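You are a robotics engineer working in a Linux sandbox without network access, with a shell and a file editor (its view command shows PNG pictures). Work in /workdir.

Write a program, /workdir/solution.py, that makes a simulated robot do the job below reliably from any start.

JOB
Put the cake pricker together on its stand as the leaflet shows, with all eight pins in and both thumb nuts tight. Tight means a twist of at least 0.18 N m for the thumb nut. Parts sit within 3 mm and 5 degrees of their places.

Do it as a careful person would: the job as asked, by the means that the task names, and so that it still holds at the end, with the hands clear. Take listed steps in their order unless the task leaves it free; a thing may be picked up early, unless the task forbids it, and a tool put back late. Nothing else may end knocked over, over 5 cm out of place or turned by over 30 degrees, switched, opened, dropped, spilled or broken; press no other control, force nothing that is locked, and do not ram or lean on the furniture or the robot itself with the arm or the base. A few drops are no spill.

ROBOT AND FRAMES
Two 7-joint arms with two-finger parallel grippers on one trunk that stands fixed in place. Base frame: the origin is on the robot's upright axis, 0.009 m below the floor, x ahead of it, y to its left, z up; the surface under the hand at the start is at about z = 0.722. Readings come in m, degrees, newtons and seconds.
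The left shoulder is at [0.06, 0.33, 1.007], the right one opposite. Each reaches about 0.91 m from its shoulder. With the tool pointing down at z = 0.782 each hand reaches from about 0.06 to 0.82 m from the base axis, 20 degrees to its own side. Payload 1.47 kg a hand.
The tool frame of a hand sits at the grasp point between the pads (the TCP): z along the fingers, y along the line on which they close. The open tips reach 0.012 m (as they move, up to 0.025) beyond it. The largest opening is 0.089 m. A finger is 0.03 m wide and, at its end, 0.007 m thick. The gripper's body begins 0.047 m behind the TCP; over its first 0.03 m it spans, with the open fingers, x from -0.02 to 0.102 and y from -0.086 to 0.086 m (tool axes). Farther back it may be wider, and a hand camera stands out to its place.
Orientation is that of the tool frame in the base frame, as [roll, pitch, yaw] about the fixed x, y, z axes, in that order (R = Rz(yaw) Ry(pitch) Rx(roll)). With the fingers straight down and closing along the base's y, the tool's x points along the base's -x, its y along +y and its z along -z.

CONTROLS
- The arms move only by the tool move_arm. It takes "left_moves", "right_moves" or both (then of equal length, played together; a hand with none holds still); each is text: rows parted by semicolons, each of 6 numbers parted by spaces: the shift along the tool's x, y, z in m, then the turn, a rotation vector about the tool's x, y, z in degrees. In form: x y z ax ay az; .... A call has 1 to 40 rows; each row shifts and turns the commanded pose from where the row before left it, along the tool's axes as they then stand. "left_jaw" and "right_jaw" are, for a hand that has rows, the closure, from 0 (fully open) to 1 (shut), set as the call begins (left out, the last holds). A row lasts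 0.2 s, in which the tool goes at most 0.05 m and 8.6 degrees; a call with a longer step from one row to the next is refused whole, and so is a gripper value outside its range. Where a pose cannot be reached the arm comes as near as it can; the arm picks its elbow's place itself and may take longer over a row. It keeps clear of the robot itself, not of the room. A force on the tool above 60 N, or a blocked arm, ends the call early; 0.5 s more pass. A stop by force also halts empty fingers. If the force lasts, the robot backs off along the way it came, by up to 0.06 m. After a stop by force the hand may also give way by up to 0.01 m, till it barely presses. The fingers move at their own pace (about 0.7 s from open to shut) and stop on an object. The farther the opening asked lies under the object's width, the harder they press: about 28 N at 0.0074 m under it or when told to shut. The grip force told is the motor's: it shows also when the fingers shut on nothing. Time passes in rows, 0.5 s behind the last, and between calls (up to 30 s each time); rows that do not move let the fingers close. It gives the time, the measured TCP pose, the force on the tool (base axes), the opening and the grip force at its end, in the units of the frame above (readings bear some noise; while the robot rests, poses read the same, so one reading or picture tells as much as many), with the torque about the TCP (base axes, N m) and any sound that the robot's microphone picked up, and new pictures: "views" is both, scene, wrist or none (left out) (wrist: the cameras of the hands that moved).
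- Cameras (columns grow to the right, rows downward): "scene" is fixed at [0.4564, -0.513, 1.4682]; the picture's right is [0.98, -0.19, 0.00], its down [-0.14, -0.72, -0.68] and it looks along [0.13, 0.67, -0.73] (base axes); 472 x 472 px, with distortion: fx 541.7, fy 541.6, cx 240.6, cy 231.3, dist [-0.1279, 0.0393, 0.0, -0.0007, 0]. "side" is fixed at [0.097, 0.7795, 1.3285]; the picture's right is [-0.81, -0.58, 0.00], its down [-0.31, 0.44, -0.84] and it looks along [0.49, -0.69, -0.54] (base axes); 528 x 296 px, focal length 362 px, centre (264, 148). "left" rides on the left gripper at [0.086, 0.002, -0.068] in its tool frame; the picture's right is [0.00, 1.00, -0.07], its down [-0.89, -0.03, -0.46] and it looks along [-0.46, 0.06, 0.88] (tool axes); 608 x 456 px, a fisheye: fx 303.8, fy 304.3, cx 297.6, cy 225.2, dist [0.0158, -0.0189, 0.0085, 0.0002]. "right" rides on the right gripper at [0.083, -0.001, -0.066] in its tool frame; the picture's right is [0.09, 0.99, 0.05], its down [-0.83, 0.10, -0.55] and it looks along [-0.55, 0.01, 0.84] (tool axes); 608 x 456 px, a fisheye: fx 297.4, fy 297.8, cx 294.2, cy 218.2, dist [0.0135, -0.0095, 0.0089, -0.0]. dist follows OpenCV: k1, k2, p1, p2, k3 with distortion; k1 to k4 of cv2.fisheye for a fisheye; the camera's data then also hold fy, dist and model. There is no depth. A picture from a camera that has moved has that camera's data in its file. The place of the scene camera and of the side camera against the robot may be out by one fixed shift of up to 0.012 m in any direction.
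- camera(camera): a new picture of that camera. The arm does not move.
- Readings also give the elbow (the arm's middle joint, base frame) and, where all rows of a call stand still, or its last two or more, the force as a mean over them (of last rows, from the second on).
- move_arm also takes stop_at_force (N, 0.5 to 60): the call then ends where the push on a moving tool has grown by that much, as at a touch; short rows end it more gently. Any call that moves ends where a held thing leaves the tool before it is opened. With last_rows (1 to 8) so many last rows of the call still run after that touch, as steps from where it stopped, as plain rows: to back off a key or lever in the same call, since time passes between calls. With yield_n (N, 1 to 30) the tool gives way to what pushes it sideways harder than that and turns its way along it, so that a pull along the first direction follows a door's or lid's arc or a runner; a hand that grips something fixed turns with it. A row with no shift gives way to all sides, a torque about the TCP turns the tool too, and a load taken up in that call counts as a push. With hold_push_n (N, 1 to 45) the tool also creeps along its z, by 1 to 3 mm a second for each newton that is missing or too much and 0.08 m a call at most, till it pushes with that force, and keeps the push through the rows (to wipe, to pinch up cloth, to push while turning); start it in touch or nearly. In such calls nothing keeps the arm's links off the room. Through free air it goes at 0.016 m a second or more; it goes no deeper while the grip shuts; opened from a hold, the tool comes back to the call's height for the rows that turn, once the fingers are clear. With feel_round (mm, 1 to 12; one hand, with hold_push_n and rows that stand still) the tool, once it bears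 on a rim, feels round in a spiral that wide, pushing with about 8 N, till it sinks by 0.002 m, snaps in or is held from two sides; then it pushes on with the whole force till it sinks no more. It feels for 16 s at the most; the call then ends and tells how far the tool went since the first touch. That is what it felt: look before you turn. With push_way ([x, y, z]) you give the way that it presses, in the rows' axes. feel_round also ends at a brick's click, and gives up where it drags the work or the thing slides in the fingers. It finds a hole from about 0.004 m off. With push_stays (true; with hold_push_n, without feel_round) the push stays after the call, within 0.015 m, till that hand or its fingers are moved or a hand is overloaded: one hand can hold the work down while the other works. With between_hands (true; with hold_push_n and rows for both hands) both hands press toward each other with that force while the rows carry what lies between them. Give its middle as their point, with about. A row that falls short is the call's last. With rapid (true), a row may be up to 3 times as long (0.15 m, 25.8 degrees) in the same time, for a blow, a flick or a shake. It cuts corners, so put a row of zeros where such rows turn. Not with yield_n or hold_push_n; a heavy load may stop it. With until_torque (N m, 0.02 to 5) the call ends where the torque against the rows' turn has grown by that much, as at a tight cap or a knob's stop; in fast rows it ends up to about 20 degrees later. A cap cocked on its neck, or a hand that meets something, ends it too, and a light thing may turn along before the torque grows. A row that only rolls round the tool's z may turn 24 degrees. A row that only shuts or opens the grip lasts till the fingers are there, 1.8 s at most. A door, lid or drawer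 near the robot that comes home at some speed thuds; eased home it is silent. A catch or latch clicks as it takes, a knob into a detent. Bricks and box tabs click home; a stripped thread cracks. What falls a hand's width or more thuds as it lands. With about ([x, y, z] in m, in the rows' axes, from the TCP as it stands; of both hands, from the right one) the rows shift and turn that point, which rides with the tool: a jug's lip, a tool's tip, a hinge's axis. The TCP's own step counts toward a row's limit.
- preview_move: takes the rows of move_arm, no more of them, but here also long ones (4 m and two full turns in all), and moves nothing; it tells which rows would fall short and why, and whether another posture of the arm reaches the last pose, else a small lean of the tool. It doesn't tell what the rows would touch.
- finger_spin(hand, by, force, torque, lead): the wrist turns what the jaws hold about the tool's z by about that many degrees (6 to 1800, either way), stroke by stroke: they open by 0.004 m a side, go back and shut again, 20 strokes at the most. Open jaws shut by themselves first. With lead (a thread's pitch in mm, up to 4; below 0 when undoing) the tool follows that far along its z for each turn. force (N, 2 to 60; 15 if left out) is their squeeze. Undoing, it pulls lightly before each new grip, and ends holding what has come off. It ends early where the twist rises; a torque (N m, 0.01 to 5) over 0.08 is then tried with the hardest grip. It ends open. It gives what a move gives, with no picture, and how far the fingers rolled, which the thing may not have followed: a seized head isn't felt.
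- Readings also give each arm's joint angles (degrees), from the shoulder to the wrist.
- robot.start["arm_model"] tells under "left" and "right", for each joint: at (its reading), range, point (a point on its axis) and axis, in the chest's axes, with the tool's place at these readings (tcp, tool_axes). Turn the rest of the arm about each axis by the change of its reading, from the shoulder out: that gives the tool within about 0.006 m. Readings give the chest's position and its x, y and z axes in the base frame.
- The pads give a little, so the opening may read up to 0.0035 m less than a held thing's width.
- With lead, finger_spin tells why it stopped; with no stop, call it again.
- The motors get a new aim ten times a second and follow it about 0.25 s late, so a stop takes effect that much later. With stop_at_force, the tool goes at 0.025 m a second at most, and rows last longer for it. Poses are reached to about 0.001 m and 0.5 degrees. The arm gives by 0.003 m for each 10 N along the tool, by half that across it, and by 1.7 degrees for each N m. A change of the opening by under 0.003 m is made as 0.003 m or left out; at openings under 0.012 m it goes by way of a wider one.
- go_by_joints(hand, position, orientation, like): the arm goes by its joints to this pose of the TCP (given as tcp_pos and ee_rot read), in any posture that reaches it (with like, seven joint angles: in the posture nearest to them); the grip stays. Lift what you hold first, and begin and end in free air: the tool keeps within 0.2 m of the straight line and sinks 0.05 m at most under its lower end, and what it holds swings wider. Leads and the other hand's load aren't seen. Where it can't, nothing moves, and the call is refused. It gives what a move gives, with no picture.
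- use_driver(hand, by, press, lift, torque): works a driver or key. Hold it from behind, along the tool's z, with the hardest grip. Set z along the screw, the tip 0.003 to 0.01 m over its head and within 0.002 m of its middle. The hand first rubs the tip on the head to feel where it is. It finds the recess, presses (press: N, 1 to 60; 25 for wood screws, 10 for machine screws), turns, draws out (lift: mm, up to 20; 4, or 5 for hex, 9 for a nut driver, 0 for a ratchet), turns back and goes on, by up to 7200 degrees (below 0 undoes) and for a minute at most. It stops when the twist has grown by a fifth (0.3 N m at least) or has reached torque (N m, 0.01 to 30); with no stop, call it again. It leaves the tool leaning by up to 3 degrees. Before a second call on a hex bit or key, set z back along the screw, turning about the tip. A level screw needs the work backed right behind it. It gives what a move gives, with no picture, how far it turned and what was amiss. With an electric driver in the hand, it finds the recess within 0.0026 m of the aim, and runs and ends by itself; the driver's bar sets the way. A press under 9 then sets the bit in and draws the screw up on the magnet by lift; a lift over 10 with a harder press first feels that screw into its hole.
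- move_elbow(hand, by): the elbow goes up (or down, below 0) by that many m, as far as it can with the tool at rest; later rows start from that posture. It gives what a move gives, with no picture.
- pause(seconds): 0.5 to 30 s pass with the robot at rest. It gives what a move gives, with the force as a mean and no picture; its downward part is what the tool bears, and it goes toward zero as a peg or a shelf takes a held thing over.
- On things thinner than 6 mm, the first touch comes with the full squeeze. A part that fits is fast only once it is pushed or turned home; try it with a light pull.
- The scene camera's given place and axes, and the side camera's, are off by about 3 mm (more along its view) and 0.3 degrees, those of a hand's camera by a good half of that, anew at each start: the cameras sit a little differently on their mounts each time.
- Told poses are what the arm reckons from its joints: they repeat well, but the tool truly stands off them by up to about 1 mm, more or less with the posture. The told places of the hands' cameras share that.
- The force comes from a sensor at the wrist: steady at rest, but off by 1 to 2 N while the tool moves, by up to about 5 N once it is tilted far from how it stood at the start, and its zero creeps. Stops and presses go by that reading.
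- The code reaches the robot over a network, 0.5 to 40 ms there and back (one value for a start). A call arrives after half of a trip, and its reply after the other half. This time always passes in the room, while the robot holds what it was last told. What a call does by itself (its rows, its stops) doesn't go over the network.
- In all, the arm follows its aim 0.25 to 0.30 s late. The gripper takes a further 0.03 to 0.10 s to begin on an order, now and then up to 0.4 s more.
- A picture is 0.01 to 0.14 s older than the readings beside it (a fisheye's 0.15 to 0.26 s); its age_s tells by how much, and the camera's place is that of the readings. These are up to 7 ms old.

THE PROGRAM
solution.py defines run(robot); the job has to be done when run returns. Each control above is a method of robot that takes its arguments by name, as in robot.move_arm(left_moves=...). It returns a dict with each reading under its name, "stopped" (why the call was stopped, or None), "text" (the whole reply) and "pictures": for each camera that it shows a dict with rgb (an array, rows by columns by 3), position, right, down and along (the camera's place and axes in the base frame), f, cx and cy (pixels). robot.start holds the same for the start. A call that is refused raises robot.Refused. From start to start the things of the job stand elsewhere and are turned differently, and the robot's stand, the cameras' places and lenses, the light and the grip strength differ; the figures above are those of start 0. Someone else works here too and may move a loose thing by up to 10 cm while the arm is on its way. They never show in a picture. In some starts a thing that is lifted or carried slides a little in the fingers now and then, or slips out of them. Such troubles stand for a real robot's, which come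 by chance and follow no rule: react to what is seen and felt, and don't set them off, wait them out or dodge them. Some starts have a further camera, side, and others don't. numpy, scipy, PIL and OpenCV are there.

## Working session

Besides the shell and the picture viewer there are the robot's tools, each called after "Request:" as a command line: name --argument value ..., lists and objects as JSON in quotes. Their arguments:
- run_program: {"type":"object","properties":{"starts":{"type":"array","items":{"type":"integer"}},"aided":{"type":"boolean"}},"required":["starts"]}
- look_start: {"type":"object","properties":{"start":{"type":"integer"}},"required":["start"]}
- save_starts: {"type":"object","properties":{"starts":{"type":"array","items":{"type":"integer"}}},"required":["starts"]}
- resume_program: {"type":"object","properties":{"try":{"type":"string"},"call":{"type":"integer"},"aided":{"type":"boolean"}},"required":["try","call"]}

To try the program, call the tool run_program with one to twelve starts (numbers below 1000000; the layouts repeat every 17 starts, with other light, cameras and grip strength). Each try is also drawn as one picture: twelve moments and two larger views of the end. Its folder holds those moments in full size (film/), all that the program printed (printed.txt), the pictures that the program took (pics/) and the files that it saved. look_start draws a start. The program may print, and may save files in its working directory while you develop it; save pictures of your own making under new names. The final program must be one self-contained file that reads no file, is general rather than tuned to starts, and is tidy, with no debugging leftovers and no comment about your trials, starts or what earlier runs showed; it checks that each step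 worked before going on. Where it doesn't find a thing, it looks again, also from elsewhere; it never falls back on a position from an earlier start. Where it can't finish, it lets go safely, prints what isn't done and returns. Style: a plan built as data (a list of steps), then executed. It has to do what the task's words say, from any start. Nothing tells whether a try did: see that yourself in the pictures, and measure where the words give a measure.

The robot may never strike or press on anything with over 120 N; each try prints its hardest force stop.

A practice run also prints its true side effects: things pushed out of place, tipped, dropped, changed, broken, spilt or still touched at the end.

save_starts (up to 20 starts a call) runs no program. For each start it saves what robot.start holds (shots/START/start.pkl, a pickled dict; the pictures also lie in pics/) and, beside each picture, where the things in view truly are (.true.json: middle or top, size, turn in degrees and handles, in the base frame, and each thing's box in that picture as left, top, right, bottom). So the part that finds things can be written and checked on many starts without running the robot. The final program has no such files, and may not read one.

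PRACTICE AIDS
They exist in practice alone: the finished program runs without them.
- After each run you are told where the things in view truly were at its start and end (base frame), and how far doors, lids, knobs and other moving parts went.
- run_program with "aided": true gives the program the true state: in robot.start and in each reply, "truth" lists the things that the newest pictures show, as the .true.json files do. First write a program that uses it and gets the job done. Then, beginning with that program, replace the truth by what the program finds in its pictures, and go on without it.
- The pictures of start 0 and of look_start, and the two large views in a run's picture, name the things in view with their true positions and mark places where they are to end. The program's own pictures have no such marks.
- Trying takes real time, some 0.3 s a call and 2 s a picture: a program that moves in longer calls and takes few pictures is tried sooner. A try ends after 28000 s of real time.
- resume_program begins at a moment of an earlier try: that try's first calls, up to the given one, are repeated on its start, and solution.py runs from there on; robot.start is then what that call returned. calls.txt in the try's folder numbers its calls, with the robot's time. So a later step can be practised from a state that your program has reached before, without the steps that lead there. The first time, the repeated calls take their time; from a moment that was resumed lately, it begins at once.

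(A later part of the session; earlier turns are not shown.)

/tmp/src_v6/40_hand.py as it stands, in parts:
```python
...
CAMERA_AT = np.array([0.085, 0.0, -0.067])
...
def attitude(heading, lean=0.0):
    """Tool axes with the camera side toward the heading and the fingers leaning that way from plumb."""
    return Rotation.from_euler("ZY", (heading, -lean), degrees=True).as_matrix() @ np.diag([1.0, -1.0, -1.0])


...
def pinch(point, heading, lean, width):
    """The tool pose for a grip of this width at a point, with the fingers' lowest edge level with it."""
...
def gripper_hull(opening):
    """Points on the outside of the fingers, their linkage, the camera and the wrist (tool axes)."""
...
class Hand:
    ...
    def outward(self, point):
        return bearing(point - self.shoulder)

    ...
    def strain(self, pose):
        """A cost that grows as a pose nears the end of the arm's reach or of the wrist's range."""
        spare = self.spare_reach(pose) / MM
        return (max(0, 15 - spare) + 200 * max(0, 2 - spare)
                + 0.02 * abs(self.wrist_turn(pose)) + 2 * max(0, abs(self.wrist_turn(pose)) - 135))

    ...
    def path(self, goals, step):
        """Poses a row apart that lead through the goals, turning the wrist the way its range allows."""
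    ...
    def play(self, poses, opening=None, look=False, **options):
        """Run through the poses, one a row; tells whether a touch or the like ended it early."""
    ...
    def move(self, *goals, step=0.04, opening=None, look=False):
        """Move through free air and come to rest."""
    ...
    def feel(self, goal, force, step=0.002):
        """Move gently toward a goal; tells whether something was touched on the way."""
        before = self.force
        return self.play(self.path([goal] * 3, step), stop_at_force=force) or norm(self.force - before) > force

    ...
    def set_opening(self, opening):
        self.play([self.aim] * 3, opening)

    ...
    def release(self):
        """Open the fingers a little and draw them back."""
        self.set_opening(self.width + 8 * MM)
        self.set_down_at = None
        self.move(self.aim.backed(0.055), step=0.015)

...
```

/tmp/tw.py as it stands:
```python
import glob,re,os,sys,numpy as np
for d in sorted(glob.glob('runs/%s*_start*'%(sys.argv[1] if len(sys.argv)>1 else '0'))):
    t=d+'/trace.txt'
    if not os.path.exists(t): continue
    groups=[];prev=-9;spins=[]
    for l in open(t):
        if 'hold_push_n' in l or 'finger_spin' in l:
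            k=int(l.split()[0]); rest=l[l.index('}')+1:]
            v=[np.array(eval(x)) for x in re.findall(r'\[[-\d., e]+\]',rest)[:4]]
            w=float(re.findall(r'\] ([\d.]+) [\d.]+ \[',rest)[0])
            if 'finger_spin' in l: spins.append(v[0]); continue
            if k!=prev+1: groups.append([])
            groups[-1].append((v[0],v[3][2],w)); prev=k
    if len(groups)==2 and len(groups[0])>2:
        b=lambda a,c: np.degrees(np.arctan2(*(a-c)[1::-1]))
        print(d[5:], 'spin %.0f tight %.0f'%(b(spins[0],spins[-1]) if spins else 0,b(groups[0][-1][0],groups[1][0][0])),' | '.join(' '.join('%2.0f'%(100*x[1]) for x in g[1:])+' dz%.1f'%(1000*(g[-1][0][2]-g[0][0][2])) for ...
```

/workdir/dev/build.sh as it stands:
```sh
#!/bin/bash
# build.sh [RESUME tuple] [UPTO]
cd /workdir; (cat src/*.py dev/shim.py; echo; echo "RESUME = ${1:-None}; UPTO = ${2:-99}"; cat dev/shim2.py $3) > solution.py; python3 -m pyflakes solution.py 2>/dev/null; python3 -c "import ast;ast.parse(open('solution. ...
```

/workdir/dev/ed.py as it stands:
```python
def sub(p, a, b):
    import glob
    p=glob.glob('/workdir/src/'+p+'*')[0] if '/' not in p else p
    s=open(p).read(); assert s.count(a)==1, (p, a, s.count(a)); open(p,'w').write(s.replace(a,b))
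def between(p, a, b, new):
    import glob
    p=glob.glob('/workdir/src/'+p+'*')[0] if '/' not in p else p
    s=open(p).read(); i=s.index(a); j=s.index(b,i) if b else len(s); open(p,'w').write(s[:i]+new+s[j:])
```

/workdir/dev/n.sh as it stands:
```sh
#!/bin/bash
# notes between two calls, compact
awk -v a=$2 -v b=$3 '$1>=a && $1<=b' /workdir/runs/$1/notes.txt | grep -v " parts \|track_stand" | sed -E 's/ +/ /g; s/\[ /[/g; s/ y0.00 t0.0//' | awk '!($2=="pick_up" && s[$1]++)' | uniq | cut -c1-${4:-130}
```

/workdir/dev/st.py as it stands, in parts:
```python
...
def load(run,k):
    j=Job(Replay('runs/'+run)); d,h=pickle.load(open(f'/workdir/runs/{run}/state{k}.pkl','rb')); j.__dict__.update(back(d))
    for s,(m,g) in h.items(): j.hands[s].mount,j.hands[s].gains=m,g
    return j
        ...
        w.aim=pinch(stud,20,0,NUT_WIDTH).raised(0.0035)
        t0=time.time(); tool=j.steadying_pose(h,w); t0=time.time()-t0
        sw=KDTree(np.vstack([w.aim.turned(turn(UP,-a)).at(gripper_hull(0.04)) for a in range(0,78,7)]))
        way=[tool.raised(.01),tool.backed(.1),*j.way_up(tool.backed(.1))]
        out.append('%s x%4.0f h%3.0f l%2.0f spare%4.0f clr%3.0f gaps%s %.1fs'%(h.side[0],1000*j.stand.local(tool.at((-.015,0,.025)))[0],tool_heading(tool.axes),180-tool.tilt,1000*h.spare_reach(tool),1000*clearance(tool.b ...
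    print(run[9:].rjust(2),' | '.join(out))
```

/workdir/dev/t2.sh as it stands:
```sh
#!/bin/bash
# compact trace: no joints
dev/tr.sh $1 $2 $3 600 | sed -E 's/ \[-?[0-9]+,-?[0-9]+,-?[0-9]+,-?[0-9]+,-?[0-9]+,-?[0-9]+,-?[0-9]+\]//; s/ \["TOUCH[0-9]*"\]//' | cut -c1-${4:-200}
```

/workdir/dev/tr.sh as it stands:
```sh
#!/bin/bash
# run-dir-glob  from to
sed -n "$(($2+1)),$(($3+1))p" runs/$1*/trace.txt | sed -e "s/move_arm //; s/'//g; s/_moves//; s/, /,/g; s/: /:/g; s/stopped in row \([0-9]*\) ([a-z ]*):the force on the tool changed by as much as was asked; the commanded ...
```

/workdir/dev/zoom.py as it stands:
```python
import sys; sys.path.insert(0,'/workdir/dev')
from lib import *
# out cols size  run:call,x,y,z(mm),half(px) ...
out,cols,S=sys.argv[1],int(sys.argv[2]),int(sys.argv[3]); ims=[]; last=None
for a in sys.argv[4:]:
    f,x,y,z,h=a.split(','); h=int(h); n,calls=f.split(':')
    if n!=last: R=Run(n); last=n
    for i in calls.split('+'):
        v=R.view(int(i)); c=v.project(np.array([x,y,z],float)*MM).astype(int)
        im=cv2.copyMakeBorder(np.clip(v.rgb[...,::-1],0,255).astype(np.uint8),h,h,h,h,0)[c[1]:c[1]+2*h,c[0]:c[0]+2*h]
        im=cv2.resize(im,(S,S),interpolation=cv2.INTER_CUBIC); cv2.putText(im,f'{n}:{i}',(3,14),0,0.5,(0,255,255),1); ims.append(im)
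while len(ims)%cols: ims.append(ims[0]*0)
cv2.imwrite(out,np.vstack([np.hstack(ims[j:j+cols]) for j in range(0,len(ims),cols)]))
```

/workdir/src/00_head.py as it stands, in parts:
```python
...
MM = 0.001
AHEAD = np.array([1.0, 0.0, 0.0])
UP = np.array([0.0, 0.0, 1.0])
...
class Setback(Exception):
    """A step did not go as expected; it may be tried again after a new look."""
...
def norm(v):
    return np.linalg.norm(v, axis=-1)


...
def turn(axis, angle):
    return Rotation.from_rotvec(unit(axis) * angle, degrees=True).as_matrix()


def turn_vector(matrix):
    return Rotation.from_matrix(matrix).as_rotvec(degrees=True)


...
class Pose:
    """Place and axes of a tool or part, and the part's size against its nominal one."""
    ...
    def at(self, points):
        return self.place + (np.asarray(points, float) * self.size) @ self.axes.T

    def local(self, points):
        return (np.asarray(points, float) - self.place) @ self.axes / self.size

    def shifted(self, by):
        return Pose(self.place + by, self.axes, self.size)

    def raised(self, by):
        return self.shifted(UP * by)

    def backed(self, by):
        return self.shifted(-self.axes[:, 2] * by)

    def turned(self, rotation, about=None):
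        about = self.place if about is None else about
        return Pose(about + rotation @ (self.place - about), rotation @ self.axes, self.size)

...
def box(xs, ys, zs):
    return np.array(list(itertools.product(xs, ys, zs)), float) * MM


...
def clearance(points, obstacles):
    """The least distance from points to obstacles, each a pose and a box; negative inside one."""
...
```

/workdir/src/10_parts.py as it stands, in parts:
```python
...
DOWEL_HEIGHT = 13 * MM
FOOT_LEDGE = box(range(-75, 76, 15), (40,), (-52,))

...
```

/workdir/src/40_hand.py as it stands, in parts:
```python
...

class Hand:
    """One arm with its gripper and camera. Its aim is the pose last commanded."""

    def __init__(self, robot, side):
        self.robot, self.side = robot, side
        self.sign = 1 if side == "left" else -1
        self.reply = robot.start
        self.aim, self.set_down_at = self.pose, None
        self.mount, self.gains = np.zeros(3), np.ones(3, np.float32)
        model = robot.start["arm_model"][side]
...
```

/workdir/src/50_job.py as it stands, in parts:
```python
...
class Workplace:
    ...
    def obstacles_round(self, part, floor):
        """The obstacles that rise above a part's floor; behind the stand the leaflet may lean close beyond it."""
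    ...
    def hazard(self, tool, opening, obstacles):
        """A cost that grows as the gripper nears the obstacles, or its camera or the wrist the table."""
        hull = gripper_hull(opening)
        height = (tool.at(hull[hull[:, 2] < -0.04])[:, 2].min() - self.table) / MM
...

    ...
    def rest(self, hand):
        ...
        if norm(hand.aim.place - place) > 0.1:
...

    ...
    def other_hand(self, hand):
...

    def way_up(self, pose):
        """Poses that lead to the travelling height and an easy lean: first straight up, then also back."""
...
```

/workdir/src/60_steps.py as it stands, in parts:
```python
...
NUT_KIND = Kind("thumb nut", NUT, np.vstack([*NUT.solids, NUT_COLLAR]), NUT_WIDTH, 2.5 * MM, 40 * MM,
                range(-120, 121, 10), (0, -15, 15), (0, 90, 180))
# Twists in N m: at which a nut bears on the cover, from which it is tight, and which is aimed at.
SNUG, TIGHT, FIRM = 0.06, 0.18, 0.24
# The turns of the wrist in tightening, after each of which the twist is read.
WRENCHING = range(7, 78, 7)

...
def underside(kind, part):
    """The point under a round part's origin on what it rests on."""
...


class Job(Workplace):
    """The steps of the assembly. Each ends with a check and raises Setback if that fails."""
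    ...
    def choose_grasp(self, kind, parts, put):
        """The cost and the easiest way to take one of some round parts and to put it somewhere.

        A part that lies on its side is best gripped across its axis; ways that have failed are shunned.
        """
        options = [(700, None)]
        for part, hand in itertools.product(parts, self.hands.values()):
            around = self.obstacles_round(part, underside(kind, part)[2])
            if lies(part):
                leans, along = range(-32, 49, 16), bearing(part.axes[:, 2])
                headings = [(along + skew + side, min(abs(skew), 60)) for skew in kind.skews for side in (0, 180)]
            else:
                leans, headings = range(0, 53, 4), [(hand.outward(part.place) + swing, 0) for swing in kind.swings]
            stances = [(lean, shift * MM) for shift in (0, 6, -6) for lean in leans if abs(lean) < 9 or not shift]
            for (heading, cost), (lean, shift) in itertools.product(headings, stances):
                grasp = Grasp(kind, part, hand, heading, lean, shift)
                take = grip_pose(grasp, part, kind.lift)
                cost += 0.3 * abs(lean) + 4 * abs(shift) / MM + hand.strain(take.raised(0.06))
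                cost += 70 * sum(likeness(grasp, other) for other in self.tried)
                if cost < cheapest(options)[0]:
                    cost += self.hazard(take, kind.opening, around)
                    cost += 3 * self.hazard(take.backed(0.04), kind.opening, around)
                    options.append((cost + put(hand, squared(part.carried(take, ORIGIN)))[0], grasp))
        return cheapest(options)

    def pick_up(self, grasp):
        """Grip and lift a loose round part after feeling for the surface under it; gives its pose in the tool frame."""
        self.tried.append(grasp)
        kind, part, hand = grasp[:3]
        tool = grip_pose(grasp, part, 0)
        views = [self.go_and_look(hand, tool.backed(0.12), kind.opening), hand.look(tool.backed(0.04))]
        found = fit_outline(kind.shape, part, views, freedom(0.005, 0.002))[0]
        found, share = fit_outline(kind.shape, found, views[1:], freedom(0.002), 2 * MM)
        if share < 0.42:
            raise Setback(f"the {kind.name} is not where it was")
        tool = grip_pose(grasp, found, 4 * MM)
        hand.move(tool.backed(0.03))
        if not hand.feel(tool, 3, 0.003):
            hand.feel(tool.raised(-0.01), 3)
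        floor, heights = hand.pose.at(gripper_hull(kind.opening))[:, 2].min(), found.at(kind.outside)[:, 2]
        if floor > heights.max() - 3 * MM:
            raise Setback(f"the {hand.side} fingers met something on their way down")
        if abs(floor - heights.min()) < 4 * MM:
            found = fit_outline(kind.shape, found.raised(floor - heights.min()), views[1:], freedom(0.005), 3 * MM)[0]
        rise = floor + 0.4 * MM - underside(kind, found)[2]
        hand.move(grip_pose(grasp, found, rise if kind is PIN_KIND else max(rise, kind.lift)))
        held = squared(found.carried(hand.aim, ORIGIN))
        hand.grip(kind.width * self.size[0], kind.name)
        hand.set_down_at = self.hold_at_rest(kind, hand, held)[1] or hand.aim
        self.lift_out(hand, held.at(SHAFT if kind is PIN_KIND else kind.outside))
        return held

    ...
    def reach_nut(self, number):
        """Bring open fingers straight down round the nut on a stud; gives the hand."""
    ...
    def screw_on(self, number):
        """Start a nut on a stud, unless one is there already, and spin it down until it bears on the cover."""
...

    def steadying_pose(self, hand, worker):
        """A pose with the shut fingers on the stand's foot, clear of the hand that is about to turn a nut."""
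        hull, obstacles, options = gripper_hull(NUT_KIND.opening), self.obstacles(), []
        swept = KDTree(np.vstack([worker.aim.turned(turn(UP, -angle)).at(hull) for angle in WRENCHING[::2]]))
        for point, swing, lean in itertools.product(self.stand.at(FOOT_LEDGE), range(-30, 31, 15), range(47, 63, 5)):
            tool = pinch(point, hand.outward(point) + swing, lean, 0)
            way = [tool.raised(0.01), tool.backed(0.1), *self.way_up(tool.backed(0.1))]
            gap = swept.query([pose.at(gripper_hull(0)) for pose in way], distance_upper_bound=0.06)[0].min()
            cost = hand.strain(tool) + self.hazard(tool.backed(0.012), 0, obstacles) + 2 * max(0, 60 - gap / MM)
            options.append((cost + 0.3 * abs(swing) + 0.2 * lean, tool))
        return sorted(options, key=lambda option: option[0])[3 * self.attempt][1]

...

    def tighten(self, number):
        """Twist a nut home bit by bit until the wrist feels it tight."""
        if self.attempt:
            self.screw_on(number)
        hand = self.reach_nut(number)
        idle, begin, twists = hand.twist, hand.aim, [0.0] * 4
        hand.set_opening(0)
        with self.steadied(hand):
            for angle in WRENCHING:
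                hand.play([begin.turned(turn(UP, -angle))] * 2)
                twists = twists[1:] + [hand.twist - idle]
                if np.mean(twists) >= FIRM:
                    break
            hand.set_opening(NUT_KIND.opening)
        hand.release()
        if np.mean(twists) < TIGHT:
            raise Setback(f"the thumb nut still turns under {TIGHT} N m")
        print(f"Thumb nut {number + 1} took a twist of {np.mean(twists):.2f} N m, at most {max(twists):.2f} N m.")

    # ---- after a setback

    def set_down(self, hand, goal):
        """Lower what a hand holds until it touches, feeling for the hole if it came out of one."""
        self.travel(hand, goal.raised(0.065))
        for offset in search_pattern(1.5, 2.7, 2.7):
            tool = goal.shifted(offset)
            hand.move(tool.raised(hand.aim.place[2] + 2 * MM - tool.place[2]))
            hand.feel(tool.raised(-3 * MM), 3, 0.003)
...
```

```bash
cd /workdir; grep hold_push runs/048_start16/trace.txt | sed -E "s/\{.*\}//" | cut -c1-150; cat > /tmp/x_pv.py <<'EOF'

def _exp(self, number):
    worker = self.hands['left']; hand = self.hands['right']
    self.stand = Pose((0.6273, 0.0805, self.stand.place[2]), turn(UP, 72.9), self.size)
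    swept = KDTree(worker.aim.at(gripper_hull(0.025)))
    hand.move(Pose((0.36, -0.1, self.travel_height), attitude(25, 40)), opening=0)
    first = True
    for k in (0, 5, 8, 10):
        for lean in (47, 62):
            out = []
            for swing in (-45, -30, -15, 0):
                point = self.stand.at(FOOT_LEDGE)[k]
                tool = pinch(point, hand.outward(point) + swing, lean, 0)
                way = [tool.backed(0.16), tool.backed(0.1), tool]
                rows, aim = [], hand.aim
                for pose in way:
                    rows.append(" ".join(f"{v:.6f}" for v in np.append(aim.local(pose.place), turn_vector(aim.axes.T @ pose.axes)))); aim = pose
                r = hand.robot.preview_move(right_moves="; ".join(rows))
                if first: print({a: str(b)[:400] for a, b in r.items()}); first = False
                import re
                m = re.findall(r'row (\d+):[^;]*?(other arm)?; short by ([\d.]+)', r['text'])
                out.append('%s %s' % ([int(1000 * swept.query(p.at(gripper_hull(0)))[0].min()) for p in way], m[:1] or r['text'][:30]))
            print(k, lean, out)
    print(r['text'])
Job.tighten = _exp
EOF
dev/build.sh "('048_start16',15)" 16 /tmp/x_pv.py; head -3 runs/048_start16/calls.txt | cut -c1-100; sed -n '316,318p' runs/048_start16/calls.txt | cut -c1-140
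```

```text
88 move_arm  1042.0 [0.5598, 0.0258, 0.8089] [180.0, -63.3, 35.5] [-6.4, -4.6, 20.2] [0.09, -0.19, -0.01] 0.0 22.4 [24, 45, 13, 129, 3, -56, -10]  
223 move_arm  1390.5 [0.6043, 0.1389, 0.8088] [-179.6, -63.6, 25.2] [-5.3, -5.1, 19.1] [0.09, -0.32, -0.08] 0.0 22.1 [4, 56, 47, 100, -146, 44, 122]  
1 6.4 s move_arm
2 7.4 s move_elbow
3 13.8 s move_arm
316 1068.9 s move_arm
317 1070.2 s move_arm
318 1074.8 s move_arm
```

Request:
resume_program --try "048_start16" --call 317

```text
start 16: the program ran to its end; ended at 925 s after 33 calls; force stops 0; side effects: the hand isn't clear of sp plate; picture: runs/049_start16/film.png
truly, at the start (base frame, m): pricker stand middle [0.622, 0.081, 0.811], turned -104.0 degrees; pin plate middle [0.596, 0.361, 0.813], turned 81.0 degrees; pricker pin middle [0.64, -0.104, 0.815], turned 120.0 degrees; pricker pin middle [0.634, -0.143, 0.815], turned 174.0 degrees; pricker pin middle [0.628, -0.182, 0.815], turned -99.0 degrees; pricker pin middle [0.623, -0.222, 0.815], turned -98.0 degrees; pricker pin middle [0.591, -0.096, 0.815], turned -33.0 degrees; pricker pin middle [0.585, -0.136, 0.815], turned -3.0 degrees; pricker pin middle [0.579, -0.175, 0.815], turned 79.0 degrees; pricker pin middle [0.574, -0.236, 0.813], turned -29.0 degrees; pricker cover middle [0.692, 0.378, 0.82], turned 96.0 degrees; thumb nut middle [0.724, -0.013, 0.784], turned -98.0 degrees; thumb nut middle [0.844, -0.208, 0.784], turned -100.0 degrees; pin board middle [0.602, -0.158, 0.805], turned -98.0 degrees
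truly, at the end (base frame, m): pricker stand middle [0.627, 0.075, 0.811], turned -104.0 degrees; pin plate middle [0.627, 0.075, 0.85], turned -104.0 degrees; pricker pin middle [0.607, 0.065, 0.823], turned 171.0 degrees; pricker pin middle [0.601, 0.036, 0.823], turned -146.0 degrees; pricker pin middle [0.614, 0.094, 0.823], turned -52.0 degrees; pricker pin middle [0.621, 0.123, 0.823], turned -53.0 degrees; pricker cover middle [0.627, 0.075, 0.875], turned 76.0 degrees; thumb nut middle [0.643, 0.141, 0.865], turned -170.0 degrees; thumb nut middle [0.56, -0.022, 0.788], turned 35.0 degrees; pin board middle [0.602, -0.158, 0.805], turned -99.0 degrees; pricker leaflet middle [0.919, 0.144, 0.909], turned -85.0 degrees; plate board middle [0.66, 0.373, 0.787], turned -87.0 degrees
{'stopped': 'None', 'text': 'every row is in reach', 'every row is in reach': '', 'pictures': '{}'}
0 47 ['[98, 56, 6] every row is in reach', '[98, 54, 8] every row is in reach', '[92, 48, 10] every row is in reach', '[84, 40, 3] every row is in reach']
0 62 ['[158, 107, 34] every row is in reach', '[158, 105, 41] every row is in reach', '[152, 100, 35] every row is in reach', '[144, 92, 29] every row is in reach']
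5 47 ['[94, 57, 6] every row is in reach', '[81, 45, 7] every row is in reach', '[63, 32, 6] every row is in reach', '[43, 19, 4] every row is in reach']
5 62 ['[148, 104, 24] every row is in reach', '[135, 88, 19] every row is in reach', '[115, 69, 15] every row is in reach', '[93, 50, 15] every row is in reach']
8 47 ['[100, 70, 39] every row is in reach', '[83, 59, 37] every row is in reach', '[65, 46, 34] every row is in reach', '[42, 32, 18] every row is in reach']
8 62 ['[151, 104, 49] every row is in reach', '[133, 89, 42] every row is in reach', '[104, 70, 34] every row is in reach', '[73, 46, 20] every row is in reach']
10 47 ['[109, 86, 66] every row is in reach', '[86, 71, 64] every row is in reach', '[68, 54, 45] every row is in reach', '[43, 24, 11] every row is in reach']
10 62 ['[157, 112, 73] every row is in reach', '[136, 90, 65] every row is in reach', '[103, 68, 51] every row is in reach', '[67, 45, 40] every row is in reach']
every row is in reach
The cake pricker is put together.
```

```bash
cd /workdir/dev; python3 - <<'EOF'
s=open('../src/60_steps.py').read()
a=s.index('    def steadying_pose('); b=s.index('    def tighten(')
s=s[:a]+'''    def way_to_foot(self, hand, worker):
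        """Poses that bring shut fingers just over the stand's foot, clear of the hand that is to turn a nut."""
        hull, obstacles, options = gripper_hull(NUT_KIND.opening), self.obstacles(), []
        swept = KDTree(np.vstack([worker.aim.turned(turn(UP, -angle)).at(hull) for angle in (0, *WRENCHING[::2])]))
        for point, swing, lean in itertools.product(self.stand.at(FOOT_LEDGE), range(-40, 41, 10), (50, 56, 62)):
            tool = pinch(point + UP * 8 * MM, hand.outward(point) + swing, lean, 0)
            near = tool.backed(0.1)
            gate = self.way_up(near)[-1]
            gate = gate.shifted(AHEAD * min(0, worker.aim.place[0] - 0.25 - gate.place[0]))
            passed = [pose.at(gripper_hull(0)) for pose in (near.raised(0.05), near, tool)]
            gap = min(swept.query(passed, distance_upper_bound=0.06)[0].min(), 0.06) / MM
            cost = sum(self.hazard(pose, 0, obstacles) for pose in (near, tool.backed(5 * MM))) + hand.strain(tool)
            options.append((cost - gap + 10 * max(0, 25 - gap) + 0.3 * abs(swing) + 0.2 * lean, (gate, near, tool)))
        return sorted(options, key=lambda option: option[0])[2 * self.attempt][1]

    @contextmanager
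    def steadied(self, worker):
        """Keep the stand from turning along by pressing its foot down with the other hand."""
        hand = self.other_hand(worker)
        gate, near, tool = self.way_to_foot(hand, worker)
        hand.move(gate, opening=0)
        try:
            hand.move(near, step=0.02)
            if hand.feel(tool, 5, 0.005) or not hand.feel(tool.raised(-0.02), 3):
                raise Setback(f"the {hand.side} fingers did not come down on the stand's foot")
            hand.play([hand.aim] * 5, hold_push_n=12, push_way=(-UP @ tool.axes).tolist(), push_stays=True)
            yield
        finally:
            hand.play([hand.aim.raised(0.015)] * 4)
            hand.aim = hand.pose
            hand.move(near, gate, step=0.03)
        self.rest(hand)

'''+s[b:]
open('../src/60_steps.py','w').write(s)
s=open('st.py').read()
s=s.replace("tool=j.steadying_pose(h,w)","gate,near,tool=j.way_to_foot(h,w)")
s=s.replace("way=[tool.raised(.01),tool.backed(.1),*j.way_up(tool.backed(.1))]","pl=np.array([.4,.56*h.sign,j.table+.28]); h.aim=Pose(pl,attitude(h.outward(pl))); h.reply=dict(h.reply); h.reply[h.side+'_joint angles']=[0]*7; way=[h.path([gate],.04)]; h.aim=gate; way+=[h.path([near],.02)]; h.aim=near; way+=[h.path([tool],.02)]")
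s=s.replace("[int(1000*sw.query(p.at(gripper_hull(0)))[0].min()) for p in way[::3]]","[int(1000*sw.query([p.at(gripper_hull(0)) for p in ps])[0].min()) for ps in way]").replace("tool.backed(.012)","tool")
open('st.py','w').write(s)
EOF
cd ..; python3 dev/st.py | cut -c1-140;  dev/build.sh "('047_start39',14)" 99
```

```text
12 r x -60 h 38 l62 spare 172 clr  5 gaps[178, 122, 38] 1.3s | r x  60 h  6 l62 spare 101 clr  5 gaps[91, 113, 33] 1.5s
13 r x -60 h 53 l62 spare  77 clr  3 gaps[187, 133, 48] 1.3s | r x  60 h 38 l62 spare   3 clr  5 gaps[99, 48, 14] 1.6s
27 r x -60 h 39 l62 spare 170 clr  4 gaps[174, 140, 54] 1.3s | r x  60 h 14 l62 spare  80 clr  5 gaps[91, 76, 29] 1.6s
 9 r x -60 h 24 l62 spare 232 clr  5 gaps[141, 143, 63] 1.4s | r x  75 h -2 l62 spare  77 clr -0 gaps[80, 68, 45] 1.6s
14 r x -60 h 39 l62 spare 201 clr  4 gaps[187, 145, 61] 1.3s | r x  60 h 16 l62 spare 104 clr  4 gaps[86, 90, 42] 1.5s
15 r x -60 h 40 l62 spare 185 clr  4 gaps[174, 142, 56] 1.3s | l x  60 h-38 l62 spare 216 clr  6 gaps[182, 129, 45] 1.3s
16 r x -60 h 35 l62 spare 263 clr  5 gaps[168, 145, 60] 1.3s | r x  60 h 11 l62 spare 160 clr  5 gaps[80, 71, 33] 1.7s
34 r x -60 h 46 l62 spare 182 clr  4 gaps[189, 142, 58] 1.3s | r x  60 h 23 l62 spare 108 clr  5 gaps[94, 85, 33] 1.6s
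35 r x -60 h 49 l62 spare 176 clr  5 gaps[190, 143, 59] 1.3s | r x  60 h 26 l56 spare  94 clr  2 gaps[90, 64, 29] 1.7s
36 r x -60 h 53 l62 spare 162 clr  4 gaps[197, 141, 55] 1.4s | r x  60 h 30 l62 spare  91 clr  4 gaps[90, 80, 29] 1.6s
37 r x -60 h 38 l62 spare 172 clr  4 gaps[180, 148, 60] 1.4s | r x  60 h 14 l62 spare  70 clr  5 gaps[92, 82, 37] 1.6s
38 r x -60 h 38 l62 spare 185 clr  5 gaps[188, 147, 62] 1.4s | r x  75 h 26 l62 spare  94 clr -0 gaps[91, 95, 58] 1.6s
39 r x -60 h 55 l62 spare  80 clr  3 gaps[197, 136, 49] 1.4s | r x  60 h 31 l62 spare  12 clr  4 gaps[96, 81, 26] 1.7s
40 r x -60 h 41 l62 spare 267 clr  4 gaps[186, 134, 50] 1.4s | l x  60 h-43 l62 spare 320 clr  4 gaps[182, 142, 58] 1.3s
```

```bash
cd /workdir/dev; python3 - <<'EOF'
from ed import *
sub('10','box(range(-75, 76, 15), (40,), (-52,))','box((-64, -30, 0, 30, 64), (40,), (-52,))')
sub('60','''        for point, swing, lean in itertools.product(self.stand.at(FOOT_LEDGE), range(-40, 41, 10), (50, 56, 62)):
            tool = pinch(point + UP * 8 * MM, hand.outward(point) + swing, lean, 0)
''','''        for point, swing, lean, roll in itertools.product(self.stand.at(FOOT_LEDGE), range(-30, 31, 10),
                                                          (50, 56, 62), (0, -25, 25)):
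            tool = pinch(point, hand.outward(point) + swing, lean, 0)
            tool = tool.turned(turn(tool.axes[:, 2], roll), point).raised(8 * MM)
''')
sub('60','''            options.append((cost - gap + 10 * max(0, 25 - gap) + 0.3 * abs(swing) + 0.2 * lean, (gate, near, tool)))
''','''            cost += 10 * max(0, 25 - gap) - gap + 0.3 * (abs(swing) + lean + abs(roll))
            options.append((cost, (gate, near, tool)))
''')
EOF
cd ..; python3 dev/st.py | cut -c1-140 | sed -n '2p;4p;7p;9p;13,14p';  dev/build.sh "('047_start39',14)" 99
```

```text
13 r x -64 h 43 l62 spare  77 clr  4 gaps[180, 132, 47] 1.5s | r x  30 h 41 l56 spare  15 clr  6 gaps[108, 57, 28] 1.7s
 9 r x -64 h 24 l62 spare 235 clr  4 gaps[144, 146, 66] 1.4s | r x  64 h 20 l62 spare 104 clr  5 gaps[82, 55, 48] 1.8s
16 r x -64 h 35 l62 spare 266 clr  5 gaps[170, 148, 63] 1.4s | r x  64 h 24 l62 spare 153 clr  2 gaps[78, 81, 58] 1.7s
35 r x -64 h 39 l62 spare 174 clr  5 gaps[181, 143, 58] 1.5s | r x  64 h 40 l56 spare  89 clr  0 gaps[92, 70, 44] 1.8s
39 r x -64 h 45 l62 spare  79 clr  5 gaps[191, 134, 48] 1.5s | r x  64 h 54 l62 spare  10 clr  3 gaps[113, 66, 50] 1.7s
40 r x -64 h 40 l62 spare 268 clr  6 gaps[187, 137, 53] 1.5s | l x  64 h-23 l62 spare 319 clr  6 gaps[154, 136, 52] 1.5s
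```

Request:
resume_program --try "047_start39" --call 250

```text
start 39: the program ran to its end; ended at 918 s after 53 calls; force stops 0; side effects: none; picture: runs/050_start39/film.png
truly, at the start (base frame, m): pricker stand middle [0.646, 0.298, 0.734], turned -81.0 degrees; pin plate middle [0.565, 0.557, 0.735], turned 76.0 degrees; pricker pin middle [0.665, 0.142, 0.737], turned -95.0 degrees; pricker pin middle [0.676, 0.089, 0.737], turned -50.0 degrees; pricker pin middle [0.679, 0.052, 0.737], turned 156.0 degrees; pricker pin middle [0.681, 0.015, 0.737], turned 48.0 degrees; pricker pin middle [0.627, 0.124, 0.737], turned -86.0 degrees; pricker pin middle [0.63, 0.086, 0.737], turned -126.0 degrees; pricker pin middle [0.632, 0.049, 0.737], turned -24.0 degrees; pricker pin middle [0.618, 0.013, 0.737], turned -67.0 degrees; pricker cover middle [0.654, 0.572, 0.739], turned 77.0 degrees; thumb nut middle [0.756, -0.07, 0.706], turned 41.0 degrees; thumb nut middle [0.882, 0.136, 0.706], turned 11.0 degrees; pin board middle [0.649, 0.069, 0.727], turned -86.0 degrees; plate board middle [0.613, 0.545, 0.708], turned -85.0 degrees
truly, at the end (base frame, m): pricker stand middle [0.645, 0.299, 0.734], turned -81.0 degrees; pin plate middle [0.645, 0.299, 0.773], turned -82.0 degrees; pricker pin middle [0.659, 0.316, 0.745], turned -67.0 degrees; pricker pin middle [0.635, 0.255, 0.745], turned -37.0 degrees; pricker pin middle [0.627, 0.311, 0.745], turned 172.0 degrees; pricker pin middle [0.631, 0.283, 0.745], turned 70.0 degrees; pricker pin middle [0.663, 0.288, 0.745], turned -97.0 degrees; pricker pin middle [0.623, 0.339, 0.745], turned -106.0 degrees; pricker pin middle [0.655, 0.344, 0.745], turned -67.0 degrees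; pricker cover middle [0.645, 0.299, 0.798], turned 98.0 degrees; thumb nut middle [0.654, 0.237, 0.788], turned -137.0 degrees; thumb nut middle [0.636, 0.362, 0.788], turned 163.0 degrees; plate board middle [0.613, 0.545, 0.708], turned -85.0 degrees
Thumb nut 1 took a twist of 0.35 N m, at most 0.49 N m.
Thumb nut 2 took a twist of 0.28 N m, at most 0.38 N m.
The cake pricker is put together.
```

```bash
cd /workdir; cat > dev/tg.py <<'EOF'
import glob,re,sys,numpy as np
for d in sorted(glob.glob('runs/%s*'%sys.argv[1])):
    out=[];on=False
    for l in open(d+'/trace.txt'):
        rest=l[l.index('}')+1:]
        if 'other arm' in l: out.append('ARM@'+l.split()[0])
        v=[np.array(eval(x)) for x in re.findall(r'\[[-\d., e]+\]',rest)[:4]]
        if 'push_stays' in l: on=True; out.append('| %s F%s'%(l.split()[0],np.round(v[2]).astype(int)))
        elif on and 'jaw' in l: on=False
        elif on: out.append('%2.0f(%.0f)'%(100*v[3][2],np.linalg.norm(v[2])))
    print(d[5:],' '.join(out))
EOF
python3 dev/tg.py 050; ls runs/050_start39/film
```

```text
050_start39 | 10 F[-4 -6 13] 19(2) 24(2) 14(1) 10(2) -1(1) 25(2) 30(1) 36(2) 49(2) | 36 F[-5 -6 12]  7(1)  9(2) 18(1) 29(1) 31(1) 18(2) 39(2)
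00_0s.png
01_26s.png
02_68s.png
03_97s.png
04_125s.png
05_177s.png
06_221s.png
07_308s.png
08_385s.png
09_518s.png
10_848s.png
11_918s.png
```

View /workdir/runs/050_start39/film.png

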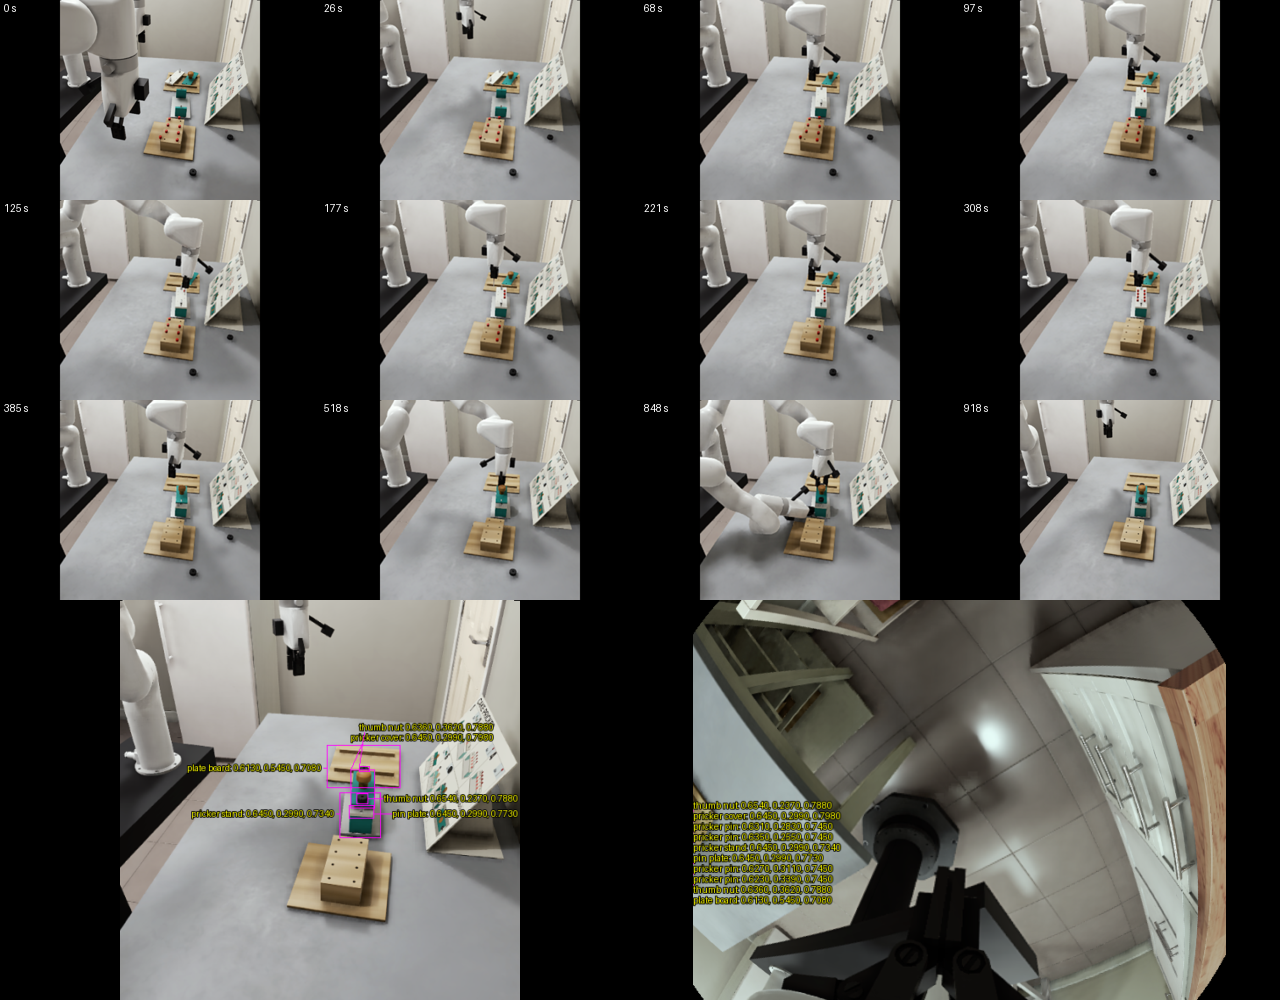

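```bash
cd /workdir; python3 /tmp/tw.py 047
```

```text
047_start14 spin 89 tight 89  0 30 44 52 dz-1.3 |  3 14 31 44 dz-1.8
047_start15 spin 77 tight 74 25 27 12  8 27 40 dz-4.1 | 21 19  2 27 41 dz-3.0
047_start34 spin 88 tight 89 25 26 35 26 dz-1.6 | 10 22 31 39 dz-1.3
047_start35 spin 85 tight 84  4 -6 22 33 40 33 dz-3.6 | 15 20 29 36 dz-1.3
047_start36 spin 93 tight 93 26 19 12 22 41 dz-0.6 | 27 44 43 dz0.0
047_start37 spin 84 tight 83 -13 26 36 31 25 dz-4.3 | -8 24 36 43 dz-2.2
047_start38 spin 94 tight 93 21 12 -4 28 42 55 dz-4.8 |  2  5 25 33 52 dz-3.6
047_start39 spin 99 tight 99 16 24 30 43 dz-1.1 |  9  5 18 31 35 dz-2.6
047_start40 spin 98 tight 97 11 26 35 50 dz-0.7 | 27 34 44 dz-0.3
```

```bash
cd /workdir/dev; python3 - <<'EOF'
from ed import *
sub('60','SNUG, TIGHT, FIRM = 0.06, 0.18, 0.24','SNUG, TIGHT, FIRM = 0.06, 0.18, 0.28')
sub('60','WRENCHING = range(7, 78, 7)','WRENCHING = range(5, 81, 5)')
sub('60','(0, *WRENCHING[::2])','WRENCHING[::3]')
s=open('../src/60_steps.py').read()
a=s.index('    def tighten('); b=s.index('    # ---- after a setback')
s=s[:a]+'''    def tighten(self, number):
        """Twist a nut home bit by bit until the wrist feels it tight in the mean of four readings."""
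        if self.attempt:
            self.screw_on(number)
        hand = self.reach_nut(number)
        idle, begin, readings, twist = hand.twist, hand.aim, [], 0.0
        hand.set_opening(0)
        with self.steadied(hand):
            for angle in WRENCHING:
                hand.play([begin.turned(turn(UP, -angle))] * 2)
                readings.append(hand.twist - idle)
                twist = max(twist, sum(readings[-4:]) / 4)
                if twist >= FIRM:
                    break
            hand.set_opening(NUT_KIND.opening)
        hand.release()
        if twist < TIGHT:
            raise Setback(f"the thumb nut still turns under {TIGHT} N m")
        print(f"Thumb nut {number + 1} took a twist of {twist:.2f} N m.")

'''+s[b:]
open('../src/60_steps.py','w').write(s)
EOF
cd ..; dev/n.sh 047_start38 27 90 110; echo ...; dev/n.sh 047_start38 238 270 110; echo ...; dev/n.sh 047_start38 305 440 110 | grep -v "stock\|shaft"
```

```text
28 FAILED put pin 1 into the back row
38 stock False table 0.7910 [662.9 175.8 849.9] y93.56 t0.0 7 [] 2
46 stock True table 0.7910 [662.9 175.8 849.6] y93.58 t0.0 7 [[587, -183, 808]] 2
56 shaft [586.4 -181.3 804.2] h13.5 s-14.8 q0.450
56 shaft [586.4 -181.3 804.2] h10.5 s-4.8 q0.403
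56 grasp c136 [586.4 -181.3 804.2] y-166.50 t75.2 right h-126 l0
56 grasp c90 [586.4 -181.3 804.2] y-166.50 t75.2 right h34 l0
58 pick_up [584.7 -181.4 804. ] y-166.50 t75.2 d [-1.6 -0. -0.1] q0.17
58 FAILED put pin 1 into the back row
68 stock False table 0.7910 [663. 176.1 849.9] y93.60 t0.0 7 [] 2
76 stock True table 0.7910 [663.1 176.1 849.6] y93.49 t0.0 7 [[586, -182, 805]] 2
85 shaft [586.2 -181. 803.7] h12.0 s-14.8 q0.434
85 shaft [586.2 -181. 803.7] h16.5 s-4.8 q0.383
85 grasp c181 [586.2 -181. 803.7] y-168.00 t75.2 right h-128 l0
85 grasp c140 [586.2 -181. 803.7] y-168.00 t75.2 right h52 l0
87 pick_up [584.9 -181.4 803.8] y-168.00 t75.2 d [-1.3 -0.4 0. ] q0.19
87 FAILED put pin 1 into the back row
...
239 FAILED put pin 3 into the front row
249 stock False table 0.7910 [661.7 175. 850.4] y93.57 t0.0 0 [[663, -149, 856]] 2
257 stock True table 0.7910 [662. 175. 850.2] y93.34 t0.0 0 [[663, -149, 855], [586, -183, 808]] 2
266 shaft [586.4 -181.2 804.1] h13.5 s-10.8 q0.458
266 shaft [586.4 -181.2 804.1] h12.0 s-4.8 q0.440
266 grasp c148 [586.4 -181.2 804.1] y-166.50 t79.2 right h-126 l0
266 grasp c90 [586.4 -181.2 804.1] y-166.50 t79.2 right h34 l0
268 pick_up [585.7 -181.3 804.2] y-166.50 t79.2 d [-0.7 -0.1 0.1] q0.17
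268 FAILED put pin 3 into the front row
...
307 point lean 20.0 -> 20.6 side 0.9 q1.37
314 STEP 9 put pin 4 into the front row
321 grasp c143 [586.2 -181.2 804. ] y-168.00 t77.2 right h52 l0
321 grasp c91 [586.2 -181.2 804. ] y-168.00 t77.2 right h52 l0
323 pick_up [586.2 -181.2 804. ] y-168.00 t77.2 d [0. 0. 0.] q0.00
323 FAILED put pin 4 into the front row
350 grasp c189 [586.2 -181.1 804.2] y-168.00 t75.2 right h32 l0
350 grasp c137 [586.2 -181.1 804.2] y-168.00 t75.2 right h32 l0
352 pick_up [585.6 -181.1 804.3] y-168.00 t75.2 d [-0.7 0. 0. ] q0.15
352 FAILED put pin 4 into the front row
380 grasp c222 [586.1 -181.3 804.8] y-168.00 t75.2 left h32 l48
380 grasp c204 [586.1 -181.3 804.8] y-168.00 t75.2 right h32 l0
382 pick_up [585.1 -181. 804.6] y-168.00 t75.2 d [-1. 0.3 -0.2] q0.19
382 FAILED put pin 4 into the front row
419 grasp c245 [586.3 -181.2 804.4] y-168.00 t75.2 left h12 l48
419 grasp c238 [586.3 -181.2 804.4] y-168.00 t75.2 left h12 l48
423 pick_up [586.3 -182.3 804.6] y-168.00 t75.2 d [-0. -1.1 0.2] q0.92
426 pick_up [586.1 -182.7 803.8] y-168.00 t75.2 d [0.1 0. 0. ] q1.00
438 grasp c47 [526.5 168.6 796.2] y-145.50 t85.2 left h-146 l-16
440 pick_up [525.2 168.3 795.9] y-145.50 t85.2 d [-1.3 -0.3 -0.3] q1.00
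```

```bash
cd /workdir; python3 dev/zoom.py /tmp/m.png 5 220 47_38:54+55+56+57+58+322+323+351+352+423,586,-181,804,70
```

```text
(no output)
```

View /tmp/m.png

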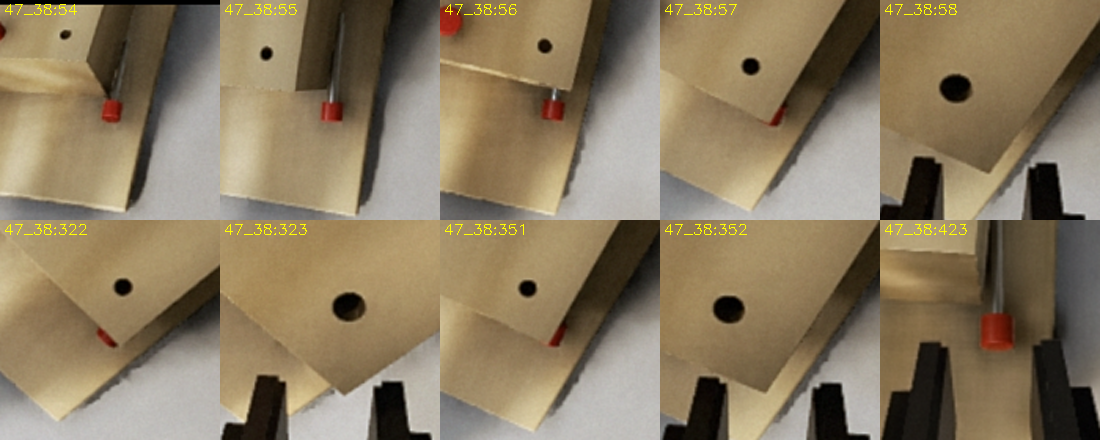

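```bash
cd /workdir/dev; python3 - <<'EOF'
from ed import *
sub('40','''class Hand:
''','''def screened(point, tool, obstacles):
    """Whether an obstacle stands between a point and the camera of the tool at this pose."""
    return clearance(np.linspace(point, tool.at(CAMERA_AT), 24)[2:], obstacles) < 2 * MM


class Hand:
''')
sub('60','''                    cost += self.hazard(take, kind.opening, around)
''','''                    cost += self.hazard(take, kind.opening, around)
                    cost += 30 * screened(part.place, take.backed(0.04), around)
''')
sub('60','''        if share < 0.42:
            raise Setback(f"the {kind.name} is not where it was")
''','''        if share < 0.42:
            if not screened(part.place, hand.aim, self.obstacles_round(part, underside(kind, part)[2])):
                raise Setback(f"the {kind.name} is not where it was")
            found, views = part, []
''')
EOF
cd ..; dev/n.sh 047_start16 156 165 110; dev/t2.sh 047_start16 162 167 130;  dev/n.sh 047_start16 181 188 110; dev/t2.sh 047_start16 186 187 130; dev/n.sh 047_start16 203 212 110; dev/t2.sh 047_start16 208 209 130; dev/n.sh 047_start39 149 157 110 | grep -v collar;  dev/t2.sh 047_start39 155 157 130
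```

```text
156 fetch_flat cover [692.7 378.5 803.3] y96.35 t1.8 d [-1.3 0.2 0.1] q0.89
156 fetch_flat cover [693. 377.9 803.2] y95.58 t0.0 d [0.3 -0.6 -0.2] q0.87
161 check_load cover [692.4 377.8 937.5] y95.61 t0.6 d [-0.1 -0.6 0.4] q1.00
162 check_load cover [555.2 95.8 909.7] y75.32 t0.4 d [-0.4 -0.1 0.2] q1.00
164 FAILED put the cover on the pins
162 {left:12,V} 383.0 [0.5573,0.0956,0.9497] [179.9,0.9,-14.7] [0.3,0.8,-1.5] [-0.1,0.04,0.0] 0.0374 27.8  
163 {left:8} 385.2 [0.6255,0.078,0.9204] [-180.0,0.5,-14.7] [0.2,0.5,-1.4] [-0.05,0.03,0.0] 0.0374 28.1  
164 {left:20,saf:6} 389.8 [0.6262,0.0779,0.8985] [-180.0,0.3,-14.7] [-0.6,0.9,3.3] [-0.11,0.04,-0.09] 0.0374 27.7  
165 {left:17} 393.7 [0.6927,0.3774,0.9094] [179.8,0.2,5.4] [0.3,0.6,-1.3] [-0.08,0.04,0.0] 0.0374 27.4  
166 {left:3} 394.8 [0.693,0.3773,0.9107] [179.8,0.2,5.4] [-0.1,0.4,-1.6] [-0.05,-0.02,-0.01] 0.0374 27.8  
167 {left:26,saf:3} 400.4 [0.6934,0.3778,0.8434] [179.9,0.2,5.5] [-0.2,0.4,-0.5] [-0.02,0.02,0.02] 0.0374 27.7 TOUCH25
184 check_load cover [692.1 377. 937.6] y95.49 t0.6 d [-1. -0. -0.1] q1.00
185 check_load cover [555.7 97.2 909.6] y75.50 t0.2 d [-0.1 0. 0.2] q1.00
187 FAILED put the cover on the pins
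186 {left:8} 443.2 [0.6241,0.0784,0.9193] [179.9,0.1,-14.6] [0.5,1.1,-1.5] [-0.16,0.07,0.0] 0.0374 27.8  
187 {left:20,saf:6} 447.8 [0.6249,0.0782,0.8983] [179.8,-0.1,-14.5] [0.6,1.3,3.5] [-0.13,0.07,0.07] 0.0374 27.8  
206 check_load cover [692.8 376.3 937.2] y94.86 t0.6 d [-0.8 -0.4 -0.4] q1.00
207 check_load cover [556.3 95.7 908.3] y75.98 t0.2 d [0.1 -0. -0. ] q1.00
212 sits cover [624.4 77.5 858. ] y75.28 t0.8 d [0.4 -0.9 -0. ] q0.99
212 STEP 12 screw on thumb nut 1
208 {left:8} 500.0 [0.6251,0.0781,0.9182] [-179.6,0.3,-14.4] [0.1,0.7,-1.5] [-0.1,0.0,-0.01] 0.0374 27.8  
209 {left:20,saf:6} 504.2 [0.6252,0.0782,0.8988] [-179.9,0.0,-14.4] [0.1,1.0,0.0] [-0.23,0.04,-0.02] 0.0374 28.1 TOUCH18
152 lump [885. 136. 702.] t0 h0
152 grasp c23 [882.7 134.8 713.1] y-5.12 t0.0 left h-13 l36
154 pick_up [882. 133.7 712.8] y-5.12 t0.0 d [-0.7 -1.1 -0.2] q0.91
156 FAILED screw on thumb nut 1
155 {left:3} 355.6 [0.8572,0.1388,0.7556] [-180.0,-35.9,-13.4] [-0.1,-0.2,0.2] [0.02,0.01,0.03] 0.0399 0.0  
156 {left:13,saf:3} 356.6 [0.8588,0.139,0.7539] [-180.0,-35.8,-13.4] [0.0,0.1,-0.2] [-0.01,0.0,-0.01] 0.0399 0.0 TOUCH3
157 {left:3,left_jaw:0.462} 358.1 [0.8584,0.1389,0.7538] [-180.0,-35.8,-13.3] [0.0,-0.2,0.1] [0.03,0.0,0.02] 0.0479 0.0  
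```

```bash
cd /workdir; python3 - <<'EOF'
import glob,re,pickle,numpy as np
for d in sorted(glob.glob('runs/04[57]_*')):
    tall=pickle.load(open(d+'/state2.pkl','rb'))[0]['size'][2]
    out=[];pz={};pins=[];nuts=[]
    for l in open(d+'/trace.txt'):
        if 'move_arm' not in l: continue
        rest=l[l.index('}')+1:]; z=eval(re.findall(r'\[[-\d., e]+\]',rest)[0])[2]; h='left' in l[:l.index('}')]
        if "'stop_at_force': 6" in l: out.append(1000*(z-pz[h])+5+tall*(13 if len(out)==0 else 15))
        if "'stop_at_force': 4" in l: nuts.append(1000*(z-pz[h])+9)
        pz[h]=z
    print(d[5:],np.round(out,1),'nut',np.round(nuts,1))
EOF
```

```text
045_start12 [-1.4 -0.8] nut [-2.4  0.9 -2.7  1. ]
045_start13 [ 8.5  9.6  0.8 -0.1] nut [-1.6  3.5  3.7  3.7  4.3  3.6  3.5  3.9  4.1  3.9  3.6  0.3 -1.1  0.3]
045_start27 [ 8.5 14.1  2.2 -0.8] nut [-2.4  3.9  3.4  3.5  0.4 -3.2  3.9  3.9  3.7  3.8  3.7  3.2  1.2]
045_start9 [-1.2  0. ] nut [-8.2 -2.8 -0.5]
047_start14 [-0.4 -1. ] nut [-1.1  0.6 -0.5  0.6]
047_start15 [1.  1.5] nut [-2.   0.9 -2.7]
047_start16 [-0.5 -1.9 -1.   0.6] nut [-2.   1.2 -3.6]
047_start34 [-1.9  0.5] nut [-1.1  0.9 -3.2]
047_start35 [-1.8  0.1] nut [-2.   3.9  3.5  4.3  0.4 -1.5]
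047_start36 [-0.9 -0.1] nut [ 0.5  4.5  3.7 -0.3 -0.2 -0.2]
047_start37 [-2.7  0.3] nut [-7.7 -2.2 -0.1]
047_start38 [ 0.3 -1.2] nut [-2.3  3.4 -3.3  1.7]
047_start39 [ 0.3 -1.3] nut [-1.1  0.2 -1.9 -0. ]
047_start40 [ 0.5 -0.6] nut [-4.   3.2  4.   4.   4.2  3.8  3.6  3.3  3.3  4.3  3.8  0.5 -2.1  0.8]
```

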